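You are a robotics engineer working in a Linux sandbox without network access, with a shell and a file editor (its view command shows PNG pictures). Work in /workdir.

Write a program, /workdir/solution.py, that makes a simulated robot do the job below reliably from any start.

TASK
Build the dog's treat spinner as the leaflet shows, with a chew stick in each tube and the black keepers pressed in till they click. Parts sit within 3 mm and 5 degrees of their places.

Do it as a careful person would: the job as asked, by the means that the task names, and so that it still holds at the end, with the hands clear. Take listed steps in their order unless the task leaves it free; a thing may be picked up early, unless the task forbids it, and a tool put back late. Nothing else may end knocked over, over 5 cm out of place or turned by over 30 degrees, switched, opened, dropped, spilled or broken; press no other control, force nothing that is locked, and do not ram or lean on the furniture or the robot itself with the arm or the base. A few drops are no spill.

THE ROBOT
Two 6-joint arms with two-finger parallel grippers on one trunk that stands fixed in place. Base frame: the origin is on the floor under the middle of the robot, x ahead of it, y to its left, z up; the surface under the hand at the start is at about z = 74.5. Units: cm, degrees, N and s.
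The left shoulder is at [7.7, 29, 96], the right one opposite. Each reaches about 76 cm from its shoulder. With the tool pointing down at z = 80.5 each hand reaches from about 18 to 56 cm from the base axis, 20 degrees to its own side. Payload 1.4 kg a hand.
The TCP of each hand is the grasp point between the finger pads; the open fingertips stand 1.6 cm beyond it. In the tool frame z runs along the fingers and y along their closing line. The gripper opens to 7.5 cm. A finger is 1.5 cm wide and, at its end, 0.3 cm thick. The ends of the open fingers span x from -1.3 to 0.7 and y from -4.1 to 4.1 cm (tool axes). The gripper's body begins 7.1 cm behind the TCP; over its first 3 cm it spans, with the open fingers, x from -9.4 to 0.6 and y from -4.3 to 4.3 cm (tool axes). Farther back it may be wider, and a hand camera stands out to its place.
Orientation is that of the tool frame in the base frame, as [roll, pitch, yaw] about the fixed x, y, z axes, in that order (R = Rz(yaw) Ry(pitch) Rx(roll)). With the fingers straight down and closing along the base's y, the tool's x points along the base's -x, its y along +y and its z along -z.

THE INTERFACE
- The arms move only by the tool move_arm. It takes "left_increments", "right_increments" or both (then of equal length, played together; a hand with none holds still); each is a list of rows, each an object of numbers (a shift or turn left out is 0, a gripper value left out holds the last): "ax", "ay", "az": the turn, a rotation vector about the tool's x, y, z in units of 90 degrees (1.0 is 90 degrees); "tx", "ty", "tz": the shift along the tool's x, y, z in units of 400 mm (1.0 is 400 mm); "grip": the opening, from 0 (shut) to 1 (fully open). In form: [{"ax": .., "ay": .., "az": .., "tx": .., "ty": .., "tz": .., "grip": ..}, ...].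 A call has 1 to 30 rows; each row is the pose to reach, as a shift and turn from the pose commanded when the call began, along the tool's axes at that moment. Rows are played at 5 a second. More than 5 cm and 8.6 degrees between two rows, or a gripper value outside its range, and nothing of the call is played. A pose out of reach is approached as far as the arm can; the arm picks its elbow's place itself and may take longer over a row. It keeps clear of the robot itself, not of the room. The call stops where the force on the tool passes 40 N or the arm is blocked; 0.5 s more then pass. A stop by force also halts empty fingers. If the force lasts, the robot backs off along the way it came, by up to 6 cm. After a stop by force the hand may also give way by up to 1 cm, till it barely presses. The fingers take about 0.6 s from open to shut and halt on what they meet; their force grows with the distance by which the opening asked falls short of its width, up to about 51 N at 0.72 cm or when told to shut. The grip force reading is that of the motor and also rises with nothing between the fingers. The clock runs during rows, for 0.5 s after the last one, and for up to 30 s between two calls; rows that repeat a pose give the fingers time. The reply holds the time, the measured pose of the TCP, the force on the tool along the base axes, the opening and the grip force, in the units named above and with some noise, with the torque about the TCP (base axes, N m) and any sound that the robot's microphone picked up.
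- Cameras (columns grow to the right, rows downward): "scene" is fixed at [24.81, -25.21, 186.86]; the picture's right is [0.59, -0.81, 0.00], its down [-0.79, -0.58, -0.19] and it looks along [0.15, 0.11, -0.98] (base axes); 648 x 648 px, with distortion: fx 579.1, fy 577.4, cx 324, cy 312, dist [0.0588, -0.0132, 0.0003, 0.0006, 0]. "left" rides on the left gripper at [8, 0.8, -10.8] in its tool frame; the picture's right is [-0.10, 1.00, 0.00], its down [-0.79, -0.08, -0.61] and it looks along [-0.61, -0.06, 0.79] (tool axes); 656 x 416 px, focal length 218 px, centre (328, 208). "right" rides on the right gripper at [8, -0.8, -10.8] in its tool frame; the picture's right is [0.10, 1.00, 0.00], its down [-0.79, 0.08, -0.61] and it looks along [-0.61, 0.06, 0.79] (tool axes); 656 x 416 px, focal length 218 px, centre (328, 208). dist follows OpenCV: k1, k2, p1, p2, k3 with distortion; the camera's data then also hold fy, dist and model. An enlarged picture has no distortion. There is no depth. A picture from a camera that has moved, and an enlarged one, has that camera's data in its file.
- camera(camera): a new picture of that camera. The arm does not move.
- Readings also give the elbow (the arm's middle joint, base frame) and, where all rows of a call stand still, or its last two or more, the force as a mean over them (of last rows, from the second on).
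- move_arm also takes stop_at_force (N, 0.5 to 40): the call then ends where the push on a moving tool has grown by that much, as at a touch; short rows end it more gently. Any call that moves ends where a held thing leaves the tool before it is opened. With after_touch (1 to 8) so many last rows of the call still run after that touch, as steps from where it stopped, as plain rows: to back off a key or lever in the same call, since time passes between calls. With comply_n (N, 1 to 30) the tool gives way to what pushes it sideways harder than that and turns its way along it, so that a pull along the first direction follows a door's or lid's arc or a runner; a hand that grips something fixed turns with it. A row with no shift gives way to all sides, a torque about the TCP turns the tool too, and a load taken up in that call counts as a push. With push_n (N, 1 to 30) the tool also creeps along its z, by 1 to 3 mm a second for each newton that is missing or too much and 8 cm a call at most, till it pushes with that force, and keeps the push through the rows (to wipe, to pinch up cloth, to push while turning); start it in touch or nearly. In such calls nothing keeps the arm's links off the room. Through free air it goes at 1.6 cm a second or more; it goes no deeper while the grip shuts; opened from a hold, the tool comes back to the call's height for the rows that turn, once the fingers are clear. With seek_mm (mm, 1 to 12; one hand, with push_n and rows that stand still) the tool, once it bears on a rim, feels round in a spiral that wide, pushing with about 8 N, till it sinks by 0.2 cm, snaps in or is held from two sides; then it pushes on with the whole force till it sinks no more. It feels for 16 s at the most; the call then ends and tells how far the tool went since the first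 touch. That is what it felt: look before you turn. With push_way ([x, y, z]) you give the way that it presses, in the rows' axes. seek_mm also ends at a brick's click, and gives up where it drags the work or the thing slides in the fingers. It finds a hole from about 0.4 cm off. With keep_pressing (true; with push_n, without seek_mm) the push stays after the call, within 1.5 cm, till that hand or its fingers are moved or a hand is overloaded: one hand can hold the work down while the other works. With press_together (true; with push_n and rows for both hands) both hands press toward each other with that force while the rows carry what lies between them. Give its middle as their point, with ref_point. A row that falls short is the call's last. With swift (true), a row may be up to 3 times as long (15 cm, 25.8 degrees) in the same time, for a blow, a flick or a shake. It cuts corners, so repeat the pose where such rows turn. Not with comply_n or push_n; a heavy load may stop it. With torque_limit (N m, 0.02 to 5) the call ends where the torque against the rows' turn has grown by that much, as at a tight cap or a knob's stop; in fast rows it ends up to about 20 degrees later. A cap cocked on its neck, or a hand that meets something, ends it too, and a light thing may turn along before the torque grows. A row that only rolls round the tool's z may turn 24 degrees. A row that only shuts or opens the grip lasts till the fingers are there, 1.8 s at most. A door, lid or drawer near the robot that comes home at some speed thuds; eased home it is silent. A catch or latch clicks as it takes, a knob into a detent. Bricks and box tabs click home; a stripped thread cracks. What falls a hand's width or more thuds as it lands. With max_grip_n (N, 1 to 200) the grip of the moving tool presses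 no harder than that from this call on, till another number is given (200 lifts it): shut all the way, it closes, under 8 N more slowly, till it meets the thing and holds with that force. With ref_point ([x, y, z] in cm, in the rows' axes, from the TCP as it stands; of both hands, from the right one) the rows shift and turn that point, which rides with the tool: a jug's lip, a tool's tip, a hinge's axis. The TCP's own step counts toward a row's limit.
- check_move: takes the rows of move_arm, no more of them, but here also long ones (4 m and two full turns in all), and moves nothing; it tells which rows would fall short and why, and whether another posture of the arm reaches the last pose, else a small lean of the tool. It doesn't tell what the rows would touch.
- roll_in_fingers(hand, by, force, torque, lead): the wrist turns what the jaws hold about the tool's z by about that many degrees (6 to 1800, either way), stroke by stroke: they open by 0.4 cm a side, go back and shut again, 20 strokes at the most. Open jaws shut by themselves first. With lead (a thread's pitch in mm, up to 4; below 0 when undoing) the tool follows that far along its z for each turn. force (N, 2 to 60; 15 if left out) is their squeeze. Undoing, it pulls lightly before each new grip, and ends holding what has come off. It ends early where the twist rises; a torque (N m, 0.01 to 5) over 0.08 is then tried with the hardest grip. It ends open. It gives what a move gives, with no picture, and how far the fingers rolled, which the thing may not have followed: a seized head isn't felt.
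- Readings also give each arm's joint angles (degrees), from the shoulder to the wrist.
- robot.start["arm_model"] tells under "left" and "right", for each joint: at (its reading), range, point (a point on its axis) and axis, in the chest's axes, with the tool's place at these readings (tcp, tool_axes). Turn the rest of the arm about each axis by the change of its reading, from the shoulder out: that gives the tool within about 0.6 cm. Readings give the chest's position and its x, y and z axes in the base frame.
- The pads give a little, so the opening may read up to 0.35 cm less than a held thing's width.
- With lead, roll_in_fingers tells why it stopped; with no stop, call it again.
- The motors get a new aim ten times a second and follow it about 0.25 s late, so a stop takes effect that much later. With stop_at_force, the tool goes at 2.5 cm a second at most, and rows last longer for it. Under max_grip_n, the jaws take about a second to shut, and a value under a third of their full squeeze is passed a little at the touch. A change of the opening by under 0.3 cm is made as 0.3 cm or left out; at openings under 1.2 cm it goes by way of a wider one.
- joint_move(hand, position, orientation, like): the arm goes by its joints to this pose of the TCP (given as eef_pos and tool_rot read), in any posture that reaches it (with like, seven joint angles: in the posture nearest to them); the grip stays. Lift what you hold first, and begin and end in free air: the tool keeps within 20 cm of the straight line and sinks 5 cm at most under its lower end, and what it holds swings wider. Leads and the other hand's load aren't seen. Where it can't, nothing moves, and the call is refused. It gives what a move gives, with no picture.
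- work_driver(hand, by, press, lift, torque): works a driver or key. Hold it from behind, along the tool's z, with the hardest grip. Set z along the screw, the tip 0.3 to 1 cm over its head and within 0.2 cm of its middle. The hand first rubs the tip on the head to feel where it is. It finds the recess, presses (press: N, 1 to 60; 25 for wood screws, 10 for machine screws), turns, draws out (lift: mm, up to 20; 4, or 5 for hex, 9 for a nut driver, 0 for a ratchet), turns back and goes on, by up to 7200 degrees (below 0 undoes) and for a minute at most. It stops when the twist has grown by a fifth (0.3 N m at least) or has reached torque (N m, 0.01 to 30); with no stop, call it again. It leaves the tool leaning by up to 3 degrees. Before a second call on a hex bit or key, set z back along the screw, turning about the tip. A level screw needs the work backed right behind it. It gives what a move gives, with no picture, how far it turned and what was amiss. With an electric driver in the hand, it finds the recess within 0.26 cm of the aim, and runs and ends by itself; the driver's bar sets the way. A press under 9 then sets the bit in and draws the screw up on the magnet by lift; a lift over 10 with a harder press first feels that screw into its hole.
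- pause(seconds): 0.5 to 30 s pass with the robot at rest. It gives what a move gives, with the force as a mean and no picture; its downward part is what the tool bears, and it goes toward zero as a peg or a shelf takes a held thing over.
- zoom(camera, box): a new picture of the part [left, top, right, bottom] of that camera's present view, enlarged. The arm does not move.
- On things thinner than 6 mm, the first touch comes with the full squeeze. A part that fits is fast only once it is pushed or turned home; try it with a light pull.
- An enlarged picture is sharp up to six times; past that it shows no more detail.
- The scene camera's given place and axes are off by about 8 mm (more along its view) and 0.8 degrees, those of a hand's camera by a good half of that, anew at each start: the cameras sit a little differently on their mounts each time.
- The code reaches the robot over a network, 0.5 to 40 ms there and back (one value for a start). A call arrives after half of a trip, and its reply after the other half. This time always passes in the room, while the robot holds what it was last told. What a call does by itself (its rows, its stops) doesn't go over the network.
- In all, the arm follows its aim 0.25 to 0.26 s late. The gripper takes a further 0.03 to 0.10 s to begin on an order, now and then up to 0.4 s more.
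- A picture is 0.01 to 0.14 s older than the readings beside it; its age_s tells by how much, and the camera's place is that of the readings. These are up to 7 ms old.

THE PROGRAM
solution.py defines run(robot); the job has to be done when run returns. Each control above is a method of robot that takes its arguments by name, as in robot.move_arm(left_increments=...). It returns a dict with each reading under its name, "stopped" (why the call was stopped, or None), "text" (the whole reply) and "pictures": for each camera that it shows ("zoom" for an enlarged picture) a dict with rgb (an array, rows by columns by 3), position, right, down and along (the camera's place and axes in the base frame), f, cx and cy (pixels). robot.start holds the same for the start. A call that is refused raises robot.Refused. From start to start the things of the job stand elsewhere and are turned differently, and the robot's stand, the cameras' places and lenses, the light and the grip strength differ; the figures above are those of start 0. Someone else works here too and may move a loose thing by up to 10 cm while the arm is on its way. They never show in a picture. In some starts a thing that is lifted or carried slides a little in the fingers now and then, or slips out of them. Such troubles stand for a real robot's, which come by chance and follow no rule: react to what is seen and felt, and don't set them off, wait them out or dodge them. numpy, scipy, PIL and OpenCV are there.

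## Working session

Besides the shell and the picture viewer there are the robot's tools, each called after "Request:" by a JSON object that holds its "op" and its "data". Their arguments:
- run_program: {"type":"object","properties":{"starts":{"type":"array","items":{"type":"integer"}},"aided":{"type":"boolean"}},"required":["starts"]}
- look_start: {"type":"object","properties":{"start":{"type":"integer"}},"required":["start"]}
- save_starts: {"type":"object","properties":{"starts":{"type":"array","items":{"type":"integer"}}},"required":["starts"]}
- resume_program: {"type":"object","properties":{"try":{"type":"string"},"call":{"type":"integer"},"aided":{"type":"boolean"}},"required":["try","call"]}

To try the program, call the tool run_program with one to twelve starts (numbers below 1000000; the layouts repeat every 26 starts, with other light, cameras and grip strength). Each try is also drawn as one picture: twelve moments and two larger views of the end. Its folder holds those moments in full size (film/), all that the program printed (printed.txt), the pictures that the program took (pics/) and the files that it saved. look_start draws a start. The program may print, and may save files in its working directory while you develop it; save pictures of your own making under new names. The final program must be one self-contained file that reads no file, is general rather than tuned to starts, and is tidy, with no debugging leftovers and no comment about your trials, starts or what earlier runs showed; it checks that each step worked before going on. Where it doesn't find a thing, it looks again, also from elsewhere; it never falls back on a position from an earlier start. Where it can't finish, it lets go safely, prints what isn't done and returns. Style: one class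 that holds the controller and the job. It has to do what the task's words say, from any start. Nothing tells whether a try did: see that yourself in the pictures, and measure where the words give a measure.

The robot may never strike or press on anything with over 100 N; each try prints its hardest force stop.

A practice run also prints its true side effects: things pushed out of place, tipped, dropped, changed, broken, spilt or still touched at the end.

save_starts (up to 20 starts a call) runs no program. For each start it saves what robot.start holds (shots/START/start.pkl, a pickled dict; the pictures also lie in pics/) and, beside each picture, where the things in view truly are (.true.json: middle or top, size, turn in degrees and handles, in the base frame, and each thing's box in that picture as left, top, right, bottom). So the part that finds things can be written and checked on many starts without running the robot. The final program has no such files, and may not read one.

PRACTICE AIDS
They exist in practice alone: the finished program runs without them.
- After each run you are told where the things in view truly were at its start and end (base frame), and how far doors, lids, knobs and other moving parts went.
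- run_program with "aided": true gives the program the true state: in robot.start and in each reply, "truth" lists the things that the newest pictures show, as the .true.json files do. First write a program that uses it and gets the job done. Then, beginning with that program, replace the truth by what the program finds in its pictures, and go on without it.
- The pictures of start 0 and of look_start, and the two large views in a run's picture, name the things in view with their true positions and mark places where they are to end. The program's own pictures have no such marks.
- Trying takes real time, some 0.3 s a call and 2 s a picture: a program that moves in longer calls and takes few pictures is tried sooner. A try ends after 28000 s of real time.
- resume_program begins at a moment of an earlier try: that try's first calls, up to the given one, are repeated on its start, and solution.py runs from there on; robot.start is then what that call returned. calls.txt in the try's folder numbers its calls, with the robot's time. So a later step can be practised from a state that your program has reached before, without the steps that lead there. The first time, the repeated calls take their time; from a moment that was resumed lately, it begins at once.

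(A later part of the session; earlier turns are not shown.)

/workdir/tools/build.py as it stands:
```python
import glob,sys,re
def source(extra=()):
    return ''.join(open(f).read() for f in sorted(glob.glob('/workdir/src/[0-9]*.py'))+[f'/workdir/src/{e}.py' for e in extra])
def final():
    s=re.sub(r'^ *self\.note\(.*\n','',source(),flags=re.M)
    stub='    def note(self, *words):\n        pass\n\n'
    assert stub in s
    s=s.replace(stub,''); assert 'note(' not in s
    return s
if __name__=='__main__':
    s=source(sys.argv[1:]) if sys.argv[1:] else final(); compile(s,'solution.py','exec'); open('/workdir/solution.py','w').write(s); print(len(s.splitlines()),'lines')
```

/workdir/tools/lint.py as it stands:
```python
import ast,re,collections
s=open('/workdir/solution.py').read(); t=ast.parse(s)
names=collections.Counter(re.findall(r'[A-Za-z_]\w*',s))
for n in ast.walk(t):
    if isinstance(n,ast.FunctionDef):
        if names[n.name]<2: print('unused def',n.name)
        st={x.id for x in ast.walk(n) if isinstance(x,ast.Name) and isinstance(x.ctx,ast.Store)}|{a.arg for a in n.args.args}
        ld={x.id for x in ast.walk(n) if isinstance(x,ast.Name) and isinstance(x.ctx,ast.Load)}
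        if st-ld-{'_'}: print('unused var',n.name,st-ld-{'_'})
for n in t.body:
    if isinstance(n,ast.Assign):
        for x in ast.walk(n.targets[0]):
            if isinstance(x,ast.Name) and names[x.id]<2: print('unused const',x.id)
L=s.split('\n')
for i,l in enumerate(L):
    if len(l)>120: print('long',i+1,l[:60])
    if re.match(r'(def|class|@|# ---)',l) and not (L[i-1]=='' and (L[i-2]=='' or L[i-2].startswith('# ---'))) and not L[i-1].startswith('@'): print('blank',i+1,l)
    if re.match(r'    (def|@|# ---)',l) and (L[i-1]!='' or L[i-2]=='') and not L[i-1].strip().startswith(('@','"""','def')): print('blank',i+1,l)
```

View /workdir/runs/029_start128/film.png

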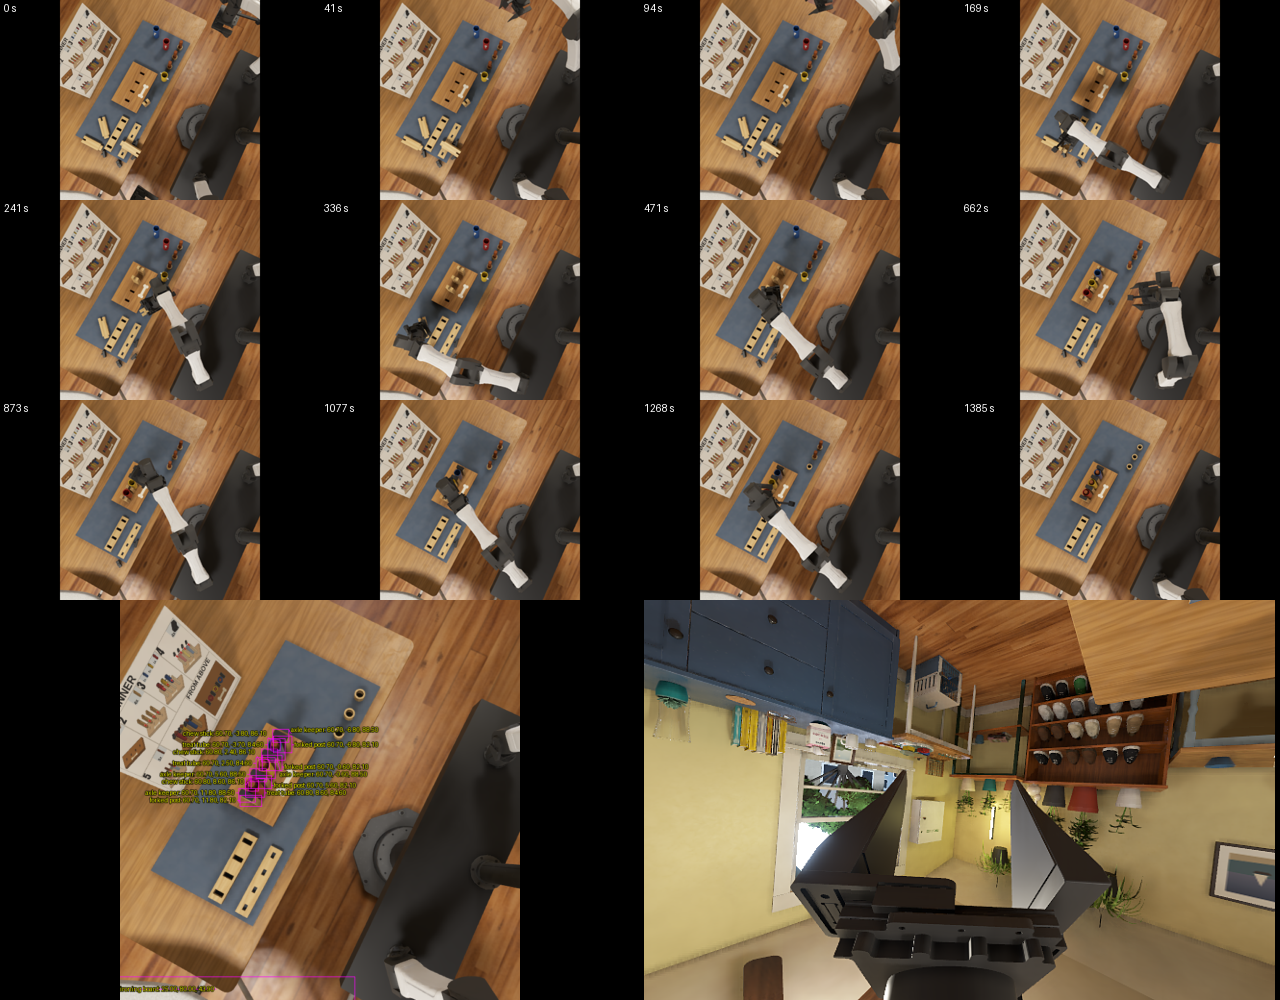

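```bash
cd /workdir && rm -rf src_029 && cp -r src src_029 && python3 tools/build.py && python3 tools/lint.py; sed -n 1,520p solution.py
```

```text
1980 lines
unused def run
unused def __init__
"""Builds the dog's treat spinner: posts, tubes, keepers and chew sticks, in the leaflet's order.

Things are found and followed by fitting edge models to the camera pictures. Each hand camera is
located against the work board, which shows where the soft arm truly is. A planner chooses grasps
and regrasps that are in reach and clear, and each step is checked by eye before the next begins.
Lengths are in cm and angles in radians; poses are 4 x 4 matrices, in the board's frame unless noted.
"""
import collections
import functools
import itertools
from types import SimpleNamespace as Record

import cv2
import numpy as np
from scipy.spatial import ConvexHull, cKDTree
from scipy.spatial.transform import Rotation

DEG = np.pi / 180
X, Y, Z = np.eye(3)


# ---------------------------------------------------------------- poses

def rot(axis, angle):
    """Rotation matrices about a coordinate axis (0, 1 or 2)."""
    angle = np.asarray(angle, float)
    i, j = (axis + 1) % 3, (axis + 2) % 3
    R = np.zeros(angle.shape + (3, 3))
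    R[..., axis, axis] = 1
    R[..., i, i] = R[..., j, j] = np.cos(angle)
    R[..., j, i] = np.sin(angle)
    R[..., i, j] = -np.sin(angle)
    return R


def pose(R, p=(0, 0, 0)):
    T = np.zeros(np.broadcast_shapes(np.shape(R)[:-2], np.shape(p)[:-1]) + (4, 4))
    T[..., :3, :3], T[..., :3, 3], T[..., 3, 3] = R, p, 1
    return T


def shift(p):
    return pose(np.eye(3), p)


def inverse(T):
    R = np.swapaxes(T[..., :3, :3], -1, -2)
    return pose(R, -(R @ T[..., :3, 3:])[..., 0])


def apply(T, points):
    """Points (n x 3) carried by one pose or by a stack of poses."""
    return np.asarray(points) @ np.swapaxes(T[..., :3, :3], -1, -2) + T[..., None, :3, 3]


def twist(v, pivot):
    """The motion that turns by the rotation vector v[3:] about pivot and shifts by v[:3]."""
    R = Rotation.from_rotvec(v[..., 3:]).as_matrix()
    return pose(R, pivot - R @ pivot + v[..., :3])


def difference(A, B):
    """Shift and rotation vector, along the base axes, that take pose B to pose A."""
    turn = Rotation.from_matrix(A[:3, :3] @ B[:3, :3].T).as_rotvec()
    return np.r_[A[:3, 3] - B[:3, 3], turn]


def within(A, B, limits):
    """Whether two poses agree within limits (cm, degrees) along and about the axes of B."""
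    miss = difference(inverse(B) @ A, np.eye(4)) / (1, 1, 1, DEG, DEG, DEG)
    return bool((np.abs(miss) < limits).all())


def apart(A, B):
    """Distance and angle between two poses."""
    v = difference(A, B)
    return np.linalg.norm(v[:3]), np.linalg.norm(v[3:])


def spread(shifts, turns, R=np.eye(3)):
    """Covariance of a pose, from its deviations (cm, degrees) along and about the axes of R."""
    root = np.kron(np.eye(2), R) * np.r_[np.ones(3) * shifts, np.ones(3) * turns * DEG]
    return root @ root.T


def unit(v):
    return v / np.maximum(np.linalg.norm(v, axis=-1, keepdims=True), 1e-9)


# ---------------------------------------------------------------- shapes

def box(x, y, z):
    """Corners of a box; each extent is a (low, high) pair or a half width."""
    return np.array(list(itertools.product(*[e if np.ndim(e) else (-e, e) for e in (x, y, z)])), float)


def drum(radius, low, high, sides=32):
    a = np.arange(sides) * 2 * np.pi / sides
    return np.vstack([np.c_[radius * np.cos(a), radius * np.sin(a), np.full(sides, z)] for z in (low, high)])


def convex(points):
    hull = ConvexHull(points)
    corners = hull.points[hull.vertices]
    centre = (corners.min(0) + corners.max(0)) / 2
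    return Record(hull=hull, planes=np.unique(hull.equations.round(6) + 0.0, axis=0), corners=corners,
                  centre=centre, radius=np.linalg.norm(corners - centre, axis=1).max())


def outside(solid, points):
    """How far points lie outside the farthest face of a convex solid."""
    return (solid.planes[:, :3] @ points.reshape(-1, 3).T + solid.planes[:, 3:]).max(0).reshape(points.shape[:-1])


def sample_edges(edges, step):
    """Evenly spaced rows of (point, direction, two face normals) on edges given as (from, to, normals)."""
    edges = np.array(edges, float)
    length = np.linalg.norm(edges[:, 1] - edges[:, 0], axis=1)
    ends = np.cumsum(length)
    at = np.arange(step / 2, ends[-1], step)
    k = np.searchsorted(ends, at)
    rows = edges[k]
    way = unit(rows[:, 1] - rows[:, 0])
    rows[:, 0], rows[:, 1] = rows[:, 1] - way * (ends[k] - at)[:, None], way
    return rows


def thinned(points, step):
    return points[np.unique(np.floor(points / step), axis=0, return_index=True)[1]]


def make_shape(pieces, step, marks=(), blocks=(), hollows=(), blur=0.02):
    """A shape of convex pieces, with outlines (marks) on level faces and plain blocks to keep clear of."""
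    solids, rows = [convex(p) for p in pieces], []
    for solid in solids:
        hull, edges = solid.hull, []
        for i, j in itertools.product(range(len(hull.simplices)), range(3)):
            a, b = hull.equations[[i, hull.neighbors[i, j]], :3]
            if i < hull.neighbors[i, j] and a @ b < 0.9999:
                edges.append([*hull.points[np.delete(hull.simplices[i], j)], a, b])
        own = sample_edges(edges, step)
        P, _, A, B = own.transpose(1, 0, 2)
        cos = (A * B).sum(1, keepdims=True)
        probes = np.array([P + 0.01 * A - 0.03 * unit(B - cos * A), P + 0.01 * B - 0.03 * unit(A - cos * B),
                           P + 0.02 * (A + B)])
        covered = np.zeros(probes.shape[:2], bool)
        for other in solids:
            covered |= outside(other, probes) < 0
        rows.append(own[np.where(covered[0] == covered[1], ~covered[0], covered[2])])
    for line in marks:
        rows.append(sample_edges([[a, b, Z, Z] for a, b in zip(line, line[1:])], min(step, 0.25)))
    P, way, A, B = np.concatenate(rows).transpose(1, 0, 2)
    cos = (A * B).sum(1)
    corners = np.vstack([s.corners for s in solids])
    core = P - 0.45 * unit(A + B)
    core = thinned(core[np.min([outside(solid, core) for solid in solids], 0) < -0.2], 4 * step)
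    return Record(solids=solids, points=P, ways=way, faces=(A, B), crease=(cos < 0.6) | (cos > 0.9999),
                  corners=corners, blocks=blocks, hollows=[convex(h) for h in hollows], blur=blur, core=core,
                  skin=thinned(np.vstack([corners, P]), 0.7))


def with_edges(shape, keep):
    """The shape with only some of its edge points."""
    shape.points, shape.ways, shape.crease = shape.points[keep], shape.ways[keep], shape.crease[keep]
    shape.faces = [face[keep] for face in shape.faces]
    return shape


def oblong(x, y, z, half_x, half_y):
    return np.array([(x + i * half_x, y + j * half_y, z) for i, j in ((1, 1), (1, -1), (-1, -1), (-1, 1), (1, 1))])


def arc(radius, z, first=0, last=360):
    a = np.linspace(first, last, 33) * DEG
    return np.c_[radius * np.cos(a), radius * np.sin(a), np.full(33, z)]


def rounded(corners, radius):
    """A box with its edges rounded off."""
    centre = corners.mean(0)
    inner = corners - radius * np.sign(corners - centre)
    dents = [np.roll([1, 0.41, 0.41], k) for k in range(3)]
    return np.vstack([inner + radius * d * np.sign(corners - centre) for d in dents])


# The board's frame lies in the middle of its top, x away from the robot. Each part's frame lies in
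# its middle and is parallel to the board's once the part is built in.
BASE_TOP, TABLE_TOP, TABLE_FRONT, TABLE_END, LEAFLET_FRONT = 2.2, -0.8, -21.0, 60.0, 17.5
POST_Y = 6.2 * np.array([1.5, 0.5, -0.5, -1.5])
TUBE_Y = (POST_Y[1:] + POST_Y[:-1]) / 2
POST_RACK = [(-4.0, 20.75 + 5.5 * k, 1.6) for k in range(4)]
KEEPER_RACK = [(-12.5, 20.75 + 5.5 * k, 1.1) for k in range(4)]
CUPS = [(-12.5, -21.0 - 7.0 * k, 0.0) for k in range(3)]
MAT_POINTS = np.array(list(itertools.product(range(-16, 17, 2), range(-40, 41, 2), [0.05])))


def plank_shape(pieces, holes, marks=(), blocks=None, hollows=()):
    """A shape with holes that reach down to the mat. Its long edges get fewer points than its short ones."""
    hollows = [*hollows, *(np.vstack([hole, hole * (1, 1, 0)]) for hole in holes)]
    shape = make_shape(pieces, 0.4, [*holes, *marks], blocks or pieces, hollows)
    return with_edges(shape, (np.abs(shape.ways[:, 1]) < 0.99) | (np.arange(len(shape.ways)) % 5 < 2))


def board_shape():
    boxes = [box(17, 41, (TABLE_TOP, 0)), box((-6.2, -1.8), (18.5, 39.5), (0, 1.6)),
             box((-14.5, -10.5), (18.5, 39.5), (0, 1.1))]
    holes = [oblong(*hole, 1.47, 0.67) for hole in POST_RACK] + [oblong(*hole, 0.49, 0.87) for hole in KEEPER_RACK]
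    return plank_shape(boxes + [drum(1.65, 0, 2.0) + cup for cup in CUPS], holes, (),
                       boxes + [drum(1.7, 0, 2.0, 8) + cup for cup in CUPS], [drum(1.1, 0, 2.0) + cup for cup in CUPS])


def base_shape():
    bone = np.vstack([arc(0.93, BASE_TOP, 143, -90) + (0.76, 3.33, 0), (0.75, 0, BASE_TOP)])
    return plank_shape([box(8.5, 13.5, (0, BASE_TOP))], [oblong(0, y, BASE_TOP, 1.41, 0.61) for y in POST_Y],
                       [bone * (i, j, 1) - 5.69 * X for i in (1, -1) for j in (1, -1)])


def post_shape():
    prong = np.vstack([box((0.44, 2), 0.89, (4.2, 5.98)), box((0.66, 2), 0.89, (4.2, 6.2))])
    tenon = np.vstack([box(1.4, 0.61, (-6.0, -4.6)), box(1.2, 0.45, (-6.2, -4.6))])
    return make_shape([box(2, 0.89, (-4.6, 4.2)), prong, prong * (-1, 1, 1), tenon], 0.25,
                      blocks=[box(2, 0.9, (-4.6, 6.2)), box(1.4, 0.6, (-6.2, -4.6))])


def keeper_shape():
    cap = box(1.98, 0.87, (-0.18, 1.2))
    tongue = np.vstack([box(0.4, 0.78, (-1.05, -0.18)), box(0.25, 0.78, (-1.2, -0.18))])
    shape = make_shape([rounded(cap, 0.15), tongue], 0.15, blocks=[cap, box(0.4, 0.8, (-1.2, -0.2))])
    shape.crease[:] = False
    return shape


def tube_shape():
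    lay, axle = rot(0, 90 * DEG), 2.1 * Z
    pins = [drum(radius, side * start, side * end, 16) @ lay + axle
            for side in (1, -1) for radius, start, end in ((0.41, 2.02, 3.0), (0.72, 1.75, 2.02))]
    return make_shape([drum(1.9, -4.75, 4.75, 48)] + pins, 0.2, [arc(1.54, 4.75)],
                      [drum(1.8, -4.75, 4.7, 20), box(0.4, 3.0, 0.4) + axle], [drum(1.55, -4.5, 4.75)])


def stick_shape():
    return make_shape([drum(0.95, -4.8, 4.8)], 0.3, blocks=[drum(1.0, -4.8, 4.8, 12)], blur=0.12)


SHAPES = {"board": board_shape(), "base": base_shape(), "post": post_shape(), "keeper": keeper_shape(),
          "tube": tube_shape(), "stick": stick_shape()}


# ---------------------------------------------------------------- arms

SIDE = {"left": 1, "right": -1}
JOINT_LOW = np.array([-140, -88, -88, -178, -88, -118]) * DEG
JOINT_HIGH = np.array([140, 118, 85, -2, 88, 118]) * DEG
POINT_DOWN = np.diag([-1.0, 1, -1])
JOINT_STIFFNESS = 100 * np.array([400, 400, 400, 11, 11, 11])
FULL_OPENING, EMPTY_OPENING, ARM_LENGTH, TABLE_HEIGHT = 7.5, 0.3, 52.0, 74.5
REST = {hand: np.array([42 * side, -15, 0, -40, 0, 0]) * DEG for hand, side in SIDE.items()}


def arm_frames(hand, q):
    """Frames of the shoulder, elbow, forearm's end, wrist and tool at the joint angles q."""
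    T, frames = pose(rot(2, q[..., 0]), (6, 30 * SIDE[hand], 96)), []
    for k, (axis, link) in enumerate([(1, (2, 0, 0)), (1, (0, 0, 26.4)), (1, (24.5, 0, 6)), (0, (0, 0, -7.4))]):
        T = T @ pose(rot(axis, q[..., k + 1]), link)
        frames.append(T)
    return frames + [T @ pose(rot(2, q[..., 5])) @ pose(POINT_DOWN, (-4.4, 0, -16.63))]


def solve_arm(hand, T):
    """Joint angles, with their margin, for tool poses in the robot's base frame."""
    R = T[..., :3, :3]
    wrist = T[..., :3, 3] - R @ (4.4, 0, 16.63) - (6, 30 * SIDE[hand], 96)
    swing = np.arctan2(wrist[..., 1], wrist[..., 0])
    M = rot(2, -swing) @ R @ POINT_DOWN
    pitch = np.arctan2(M[..., 0, 2], M[..., 2, 2])
    out = np.hypot(wrist[..., 0], wrist[..., 1]) - 2 + 7.4 * np.sin(pitch)
    up = wrist[..., 2] + 7.4 * np.cos(pitch)
    upper, fore = 26.4, np.hypot(24.5, 6)
    bend = np.arccos(np.clip((out ** 2 + up ** 2 - upper ** 2 - fore ** 2) / (2 * upper * fore), -1, 1))
    lean = np.arctan2(out, up) - np.arctan2(fore * np.sin(bend), upper + fore * np.cos(bend))
    elbow = bend - np.arctan2(24.5, 6)
    q = np.stack([swing, lean, elbow, pitch - lean - elbow, -np.arcsin(np.clip(M[..., 1, 2], -1, 1)),
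                  np.arctan2(M[..., 1, 0], M[..., 1, 1])], -1)
    return q, joint_margin(q)


def joint_torques(hand, q, point, force):
    """The joints' torques (N cm) with which the tool exerts a force at a point given in its own frame."""
    frames = arm_frames(hand, q)
    axes = np.array([Z] + [T[:3, 1] for T in frames[:3]] + [frames[3][:3, 0], frames[3][:3, 2]])
    origins = np.array([(6, 30 * SIDE[hand], 96)] + [T[:3, 3] for T in frames[:4] + frames[3:4]])
    return np.cross(axes, apply(frames[-1], [point]) - origins) @ force


def wrist_reach(q):
    """How far the wrist stands out from the shoulder's upright axis; it must not pass through that axis."""
    lean, elbow, pitch = np.moveaxis(np.cumsum(q[..., 1:4], -1), -1, 0)
    return 2 + 26.4 * np.sin(lean) + 24.5 * np.cos(elbow) + 6 * np.sin(elbow) - 7.4 * np.sin(pitch)


def joint_margin(q):
    """How many degrees the joints keep from their ends, from a stretched elbow and from a wrist over the shoulder."""
    bend = (q[..., 2] + np.arctan2(24.5, 6)) / DEG
    ends = np.minimum(q - JOINT_LOW, JOINT_HIGH - q).min(-1) / DEG
    return np.minimum(np.minimum(ends, (bend - 15) / 2), 2 * (wrist_reach(q) - 5))


def hand_pieces(opening):
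    """Convex pieces of a hand in its tool frame: fingertips, the rest of the fingers, slide and motor."""
    levels = [box((back, 0.6), (opening / 2 + inner, opening / 2 + outer), (z, z)) for back, inner, outer, z in
              ((-0.6, 0.02, 0.28, 1.46), (-3.0, 0.16, 0.72, -0.9), (-7.3, 0.3, 2.7, -4.6), (-9.4, 0.3, 2.7, -5.0),
               (-9.4, 0.3, 2.7, -6.8))]
    fingers = [np.vstack(levels[a:b]) * (1, side, 1) for a, b in ((0, 2), (1, 3), (2, 5)) for side in (1, -1)]
    return fingers + [box((-9.4, 0.6), 4.6, (-8.8, -6.1)), drum(3.3, -20, -8.8, 8) - 4.4 * X]


def fingertip_shape():
    """The outline of the open fingertips."""
    shape = make_shape(hand_pieces(FULL_OPENING)[:2], 0.1)
    shape.crease[:] = False
    return with_edges(shape, shape.points[:, 2] > -0.85)


@functools.lru_cache(None)
def hand_balls(width, gap):
    """Balls (x, y, z, radius) that cover a hand, margin included, as it shuts on width from gap a side."""
    def line(a, b, count):
        return np.linspace(a, b, count)

    inner, outer = width / 2 - 0.05, width / 2 + gap
    half = []
    for y in ((inner, inner, inner + 0.4), (outer + 0.2, outer + 0.65, outer + 2.6)):
        half += [line((0.5, y[0], 1.5, 0.2), (-0.55, y[0], 1.5, 0.2), 3),
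                 line((0.5, y[0], 1.5, 0.2), (0.5, y[1], -0.9, 0.25), 5)[1:],
                 line((-0.55, y[0], 1.5, 0.2), (-2.9, y[1], -0.9, 0.25), 6)[1:],
                 line((0.5, y[1], -0.9, 0.25), (0.5, y[2], -4.6, 0.5), 5)[1:],
                 line((-2.9, y[1], -0.9, 0.25), (-6.8, y[2], -4.4, 0.5), 6)[1:],
                 line((-8.1, y[2], -4.8, 0.5), (-9.3, y[2], -5.1, 0.5), 2)]
    side = max(outer + 2.2, 4.0)
    half += [line((0.1, side, -6.8, 1.0), (-8.9, side, -6.8, 1.0), 6),
             line((0.1, 0.8, -6.8, 1.0), (0.1, side, -6.8, 1.0), 4)[:3],
             line((-8.9, 0.8, -6.8, 1.0), (-8.9, side, -6.8, 1.0), 4)[:3],
             line((-1.8, 1.5, -8.0, 2.3), (-7.0, 1.5, -8.0, 2.3), 3)]
    middle = [line((-4.4, 0, -10.5, 4.0), (-4.4, 0, -16.6, 4.6), 3), [(-8.2, 0, -9.8, 2.3), (8.6, 0, -11.8, 3.1)],
              line((0.5, 0, -12.2, 1.4), (6, 0, -12.2, 1.6), 4)]
    half = np.vstack(half)
    return np.float32(np.vstack([half, half * (1, -1, 1, 1)] + middle))


def arm_balls(hand, q):
    """Centres and radii of balls that cover the forearm and the wrist."""
    elbow, end = arm_frames(hand, q)[1:3]
    centres = [apply(elbow, [(8, 0, 6), (14, 0, 6), (20, 0, 6)]), apply(end, [(0, 0, 0), (5.5, 0, -2), (5.5, 0, -7.4)])]
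    return np.concatenate(centres, -2), np.array([5, 5, 5, 5, 4.5, 4.8])


# ---------------------------------------------------------------- grasps and places

FINGER_GAP = 0.3
# How far (cm, degrees) a part may seem to be off its seat: while it is still held, and once it has been let go.
SNUG = {"post": (0.6, 0.6, 0.8, 6, 6, 6), "tube": (0.6, 0.6, 0.6, 7, 12, 7),
        "keeper": (0.4, 0.12, 0.65, 5, 6, 6), "stick": (1.0, 1.0, 0.9, 12, 12, 180)}
IN_PLACE = {"post": (0.35, 0.3, 0.3, 3, 3, 4), "tube": (0.35, 0.3, 0.3, 4, 4, 10),
            "keeper": (0.3, 0.3, 0.3, 5, 5, 5), "stick": (1.0, 1.0, 1.0, 15, 15, 180)}
FOOT = {"post": -6.2, "tube": 2.1, "keeper": -1.2, "stick": -4.8}
# Costs of watching a part go in from above and from the side: the one shows its place better, the other its tilt.
VIEW_COSTS = {"post": (0, 1.5), "stick": (4, 0)}
SWING_LIMIT = 4
PAD_POINT, FINGERTIP, KEEPER_TOP = 1.0 * Z, 1.5 * Z, 1.2


def like_turns(kind):
    """The turns that leave a part as it is."""
    if kind == "stick":
        return pose(np.array([rot(2, a * DEG) @ rot(0, b * DEG) for b in (0, 180) for a in range(0, 360, 15)]))
    return pose(rot(2, [0, np.pi]))


def grasp_lines(kind):
    """Closing directions of a part, each with the width, the points that the pads may aim at, and a cost."""
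    def points(*axes):
        return np.array(list(itertools.product(*axes)), float)

    if kind == "post":
        along = (-3.8, -2, 0, 1.5, 3, 4.2, 5.4)
        return [(X, 4.0, points([0], (-0.4, 0, 0.4), along), 0),
                (Y, 1.8, points((-1, 0, 1), [0], (-2, 0, 1.5, 3)), 1.5),
                (X, 4.0, points([0], (-0.95, 0.95), (-2, 0, 2)), 4),
                (X, 2.8, points([0], [0], (-5.5, -5.9)), 4),
                *((rot(2, a * DEG) @ X, 4.4, points([0], [0], along), 6) for a in (-24, 24))]
    if kind == "keeper":
        return [(X, 4.0, points([0], (-0.5, -0.25, 0, 0.25, 0.5), (0.2, 0.5, 0.8, 1.0)), 0),
                (Y, 1.8, points((-1.9, -1.6, -1.1, -0.4, 0.4, 1.1, 1.6, 1.9), [0], (0.2, 0.6, 0.9, 1.15)), 0),
                *((line, 1.4, points([1.5], (-0.2, 0.2), [0.5]), 0) for line in (Z, -Z))]
    if kind == "tube":
        return [(rot(2, a * DEG) @ X, 3.8, points([0], [0], (-3.7, -2, 0, 2, 3, 4)), 0) for a in range(0, 180, 15)]
    return [(X, 2.0, points([0], [0], (0, 2, 3.6, 4.2)), 0)]


@functools.lru_cache(None)
def grasps(kind):
    """All ways to hold a part: tool poses in its frame, widths, and costs that grow as the pads get less of it.

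    They come in equal groups, one for each of the part's like turns.
    """
    shape = SHAPES[kind]
    pad = np.array([(x, 0, z) for x in np.arange(-1.3, 0.6, 0.2) for z in np.arange(-0.7, 1.6, 0.2) if x - z > -2.2])
    poses, widths, costs = [], [], []
    for line, width, aims, cost in grasp_lines(kind):
        across = Z if line[2] == 0 else X
        R = np.c_[np.cross(line, across), line, across] @ rot(1, np.arange(0, 360, 5 if kind == "keeper" else 10) * DEG)
        T = pose(R[:, None], aims - R[:, None] @ PAD_POINT).reshape(-1, 4, 4)
        touch = apply(T, pad)
        block = min(shape.blocks, key=lambda block: abs(np.ptp(block @ line) - width))
        share = (outside(convex(block), touch) < 0).mean(1)
        if kind in ("tube", "stick"):
            share = 2 * ((np.hypot(touch[..., 0], touch[..., 1]) < 0.3) & (np.abs(touch[..., 2]) < 4.7)).mean(1)
        fits = share > (0.07 if cost > 3 else 0.13)
        skin = apply(inverse(T), shape.skin)
        for k, piece in enumerate(hand_pieces(width) + [box((-1.5, 10), 2, (-13.5, -10.5))]):
            near = outside(convex(piece), skin) < (1.0 if k >= 6 else 0.25 if cost > 3 else 0.6)
            fits &= ~(near & ((np.abs(skin[..., 1]) > width / 2 + 0.05) | (k >= 6))).any(1)
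        if kind == "tube" and abs(line[1]) > 0.6:
            along = apply(T, [PAD_POINT])[:, 0, 2]
            fits &= np.where(T[:, 2, 2] < 0, along > 2.5, (along < -1) & (T[:, 2, 2] > 0.3))
        lever = np.linalg.norm(apply(T, [PAD_POINT])[:, 0], axis=1)
        poses.append(T[fits])
        widths.append(np.full(fits.sum(), width))
        costs.append((cost + 3 * np.exp(-share / 0.15) + 0.04 * lever)[fits])
    turns = like_turns(kind)
    return Record(kind=kind, T=(turns[:, None] @ np.concatenate(poses)).reshape(-1, 4, 4),
                  width=np.tile(np.concatenate(widths), len(turns)), cost=np.tile(np.concatenate(costs), len(turns)))


def place(T, cost=0.0, entry=0.0, proud=0.0, way=(0, 0, 3.0), seat=False, pressed=False):
    """Somewhere to put a part. It comes from T + way, is guided from entry above T, and is let go proud above T."""
    return Record(T=T, on_base=T, cost=cost, entry=entry, proud=proud, way=np.array(way), seat=seat, pressed=pressed,
                  part=None, tried=False, resets=0)


def lifted(T, height=3.5):
    """Tool poses, taken up along the faces of the fingers."""
    return shift(height * unit(Z - T[..., 2:3, 1] * T[..., :3, 1])) @ T


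def mouth_of(spot, kind):
    """A point just above the opening through which a part enters its place."""
    return spot.T[:3, 3] + (FOOT[kind] + spot.entry + 0.8) * Z


def askew(spot, part):
    """Ways to let a part go on one edge, tilted, so that it settles at a place on level ground."""
    angle, corners = (20 if part.kind == "keeper" else 12) * DEG, part.shape.corners
    poses = [spot.T @ pose(rot(axis, side * angle)) for axis in range(3) for side in (1, -1)
             if abs(spot.T[2, axis]) < 0.5 and not spot.entry]
    ground = apply(spot.T, corners)[:, 2].min()
    poses = [shift((ground - apply(T, corners)[:, 2].min()) * Z) @ T for T in poses]
    return [place(T, spot.cost + 2, proud=spot.proud) for T in poses]


def seats(kind):
    """Where the parts of a kind belong, from left to right."""
    rows, z, entry, proud, way = {"post": (POST_Y, 6.8, 1.6, 0, (0, 0, 3.5)),
                                  "tube": (TUBE_Y, 9.3, 2.0, 0, (-5, 0, 2.7)),
                                  "keeper": (POST_Y, 13.2, 1.0, 0, (0, 0, 3.0)),
                                  "stick": (TUBE_Y, 10.8, 8.1, 0.28, (0, 0, 9.8))}[kind]
    x = 0.1 if kind == "stick" else 0  # A stick settles a little nearer the robot than it is let go.
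    return [place(shift((x, y, z)), 0, entry, proud, way, True, kind == "keeper") for y in rows]


def fingertip_turns(step):
    """Orientations of the tool, step degrees apart, in which its shut fingertips may push on something."""
    around = range(0, 360, step)
    turns = np.array(list(itertools.product(around, np.arange(0, 76, step / 2), around))) * DEG
    return rot(2, turns[:, 0]) @ rot(1, turns[:, 1]) @ rot(2, turns[:, 2]) @ POINT_DOWN, turns[:, 1]


def pushed(part, contact, way):
    """The poses that a part goes through as a point of it is pushed along way, in six steps."""
    poses, size = [part.T], np.hypot(*(part.shape.core @ part.T[:2, :3].T).T).mean() + 0.3
    for point in np.linspace(contact, contact + way, 6, endpoint=False):
        lever = (point - poses[-1][:3, 3]) * (1, 1, 0)
        move = (size ** 2 * way + (lever @ way) * lever) / (size ** 2 + lever @ lever) / 6
        poses.append(twist(np.r_[move, np.cross(lever, move) / size ** 2], poses[-1][:3, 3]) @ poses[-1])
    return np.array(poses)


def column(points):
    """An obstacle: the points and everything under them, since the hands come from above."""
    solid = convex(np.vstack([points, points * (1, 1, 0) - 30 * Z]))
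    solid.low, solid.high, solid.planes = solid.corners.min(0), solid.corners.max(0), np.float32(solid.planes)
    return solid


def clearance(centres, radii, obstacles, horizon=1.0):
    """For each set of balls (n x balls x 3), its least room to each obstacle (n x obstacles), up to horizon."""
    room = np.full((len(centres), len(obstacles)), horizon)
    if room.size:
        xyz, radii = np.ascontiguousarray(centres.T, np.float32), np.broadcast_to(np.float32(radii), centres.shape[1:2])
        low, high = xyz.min(2) - radii - horizon, xyz.max(2) + radii + horizon
        bounds = np.array([(solid.low, solid.high) for solid in obstacles])[..., None]
        near = ((high > bounds[:, 0]) & (low < bounds[:, 1])).all(1)
        for k in np.flatnonzero(near.any(1)):
            gaps = outside(obstacles[k], xyz.compress(near[k], 1).reshape(3, -1).T).reshape(-1, len(centres))
            room[:, k] = (gaps - radii[near[k], None]).min(0).clip(max=horizon)
    return room


# ---------------------------------------------------------------- pictures

EDGE_BINS = 12


def camera_pose(picture):
    R = Rotation.from_matrix(np.array([picture["right"], picture["down"], picture["along"]]).T)
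    return pose(R.as_matrix(), picture["position"])


def make_tile(picture, view):
    """Edges of one enlarged picture: as a list to search, and as distance maps for each direction."""
```

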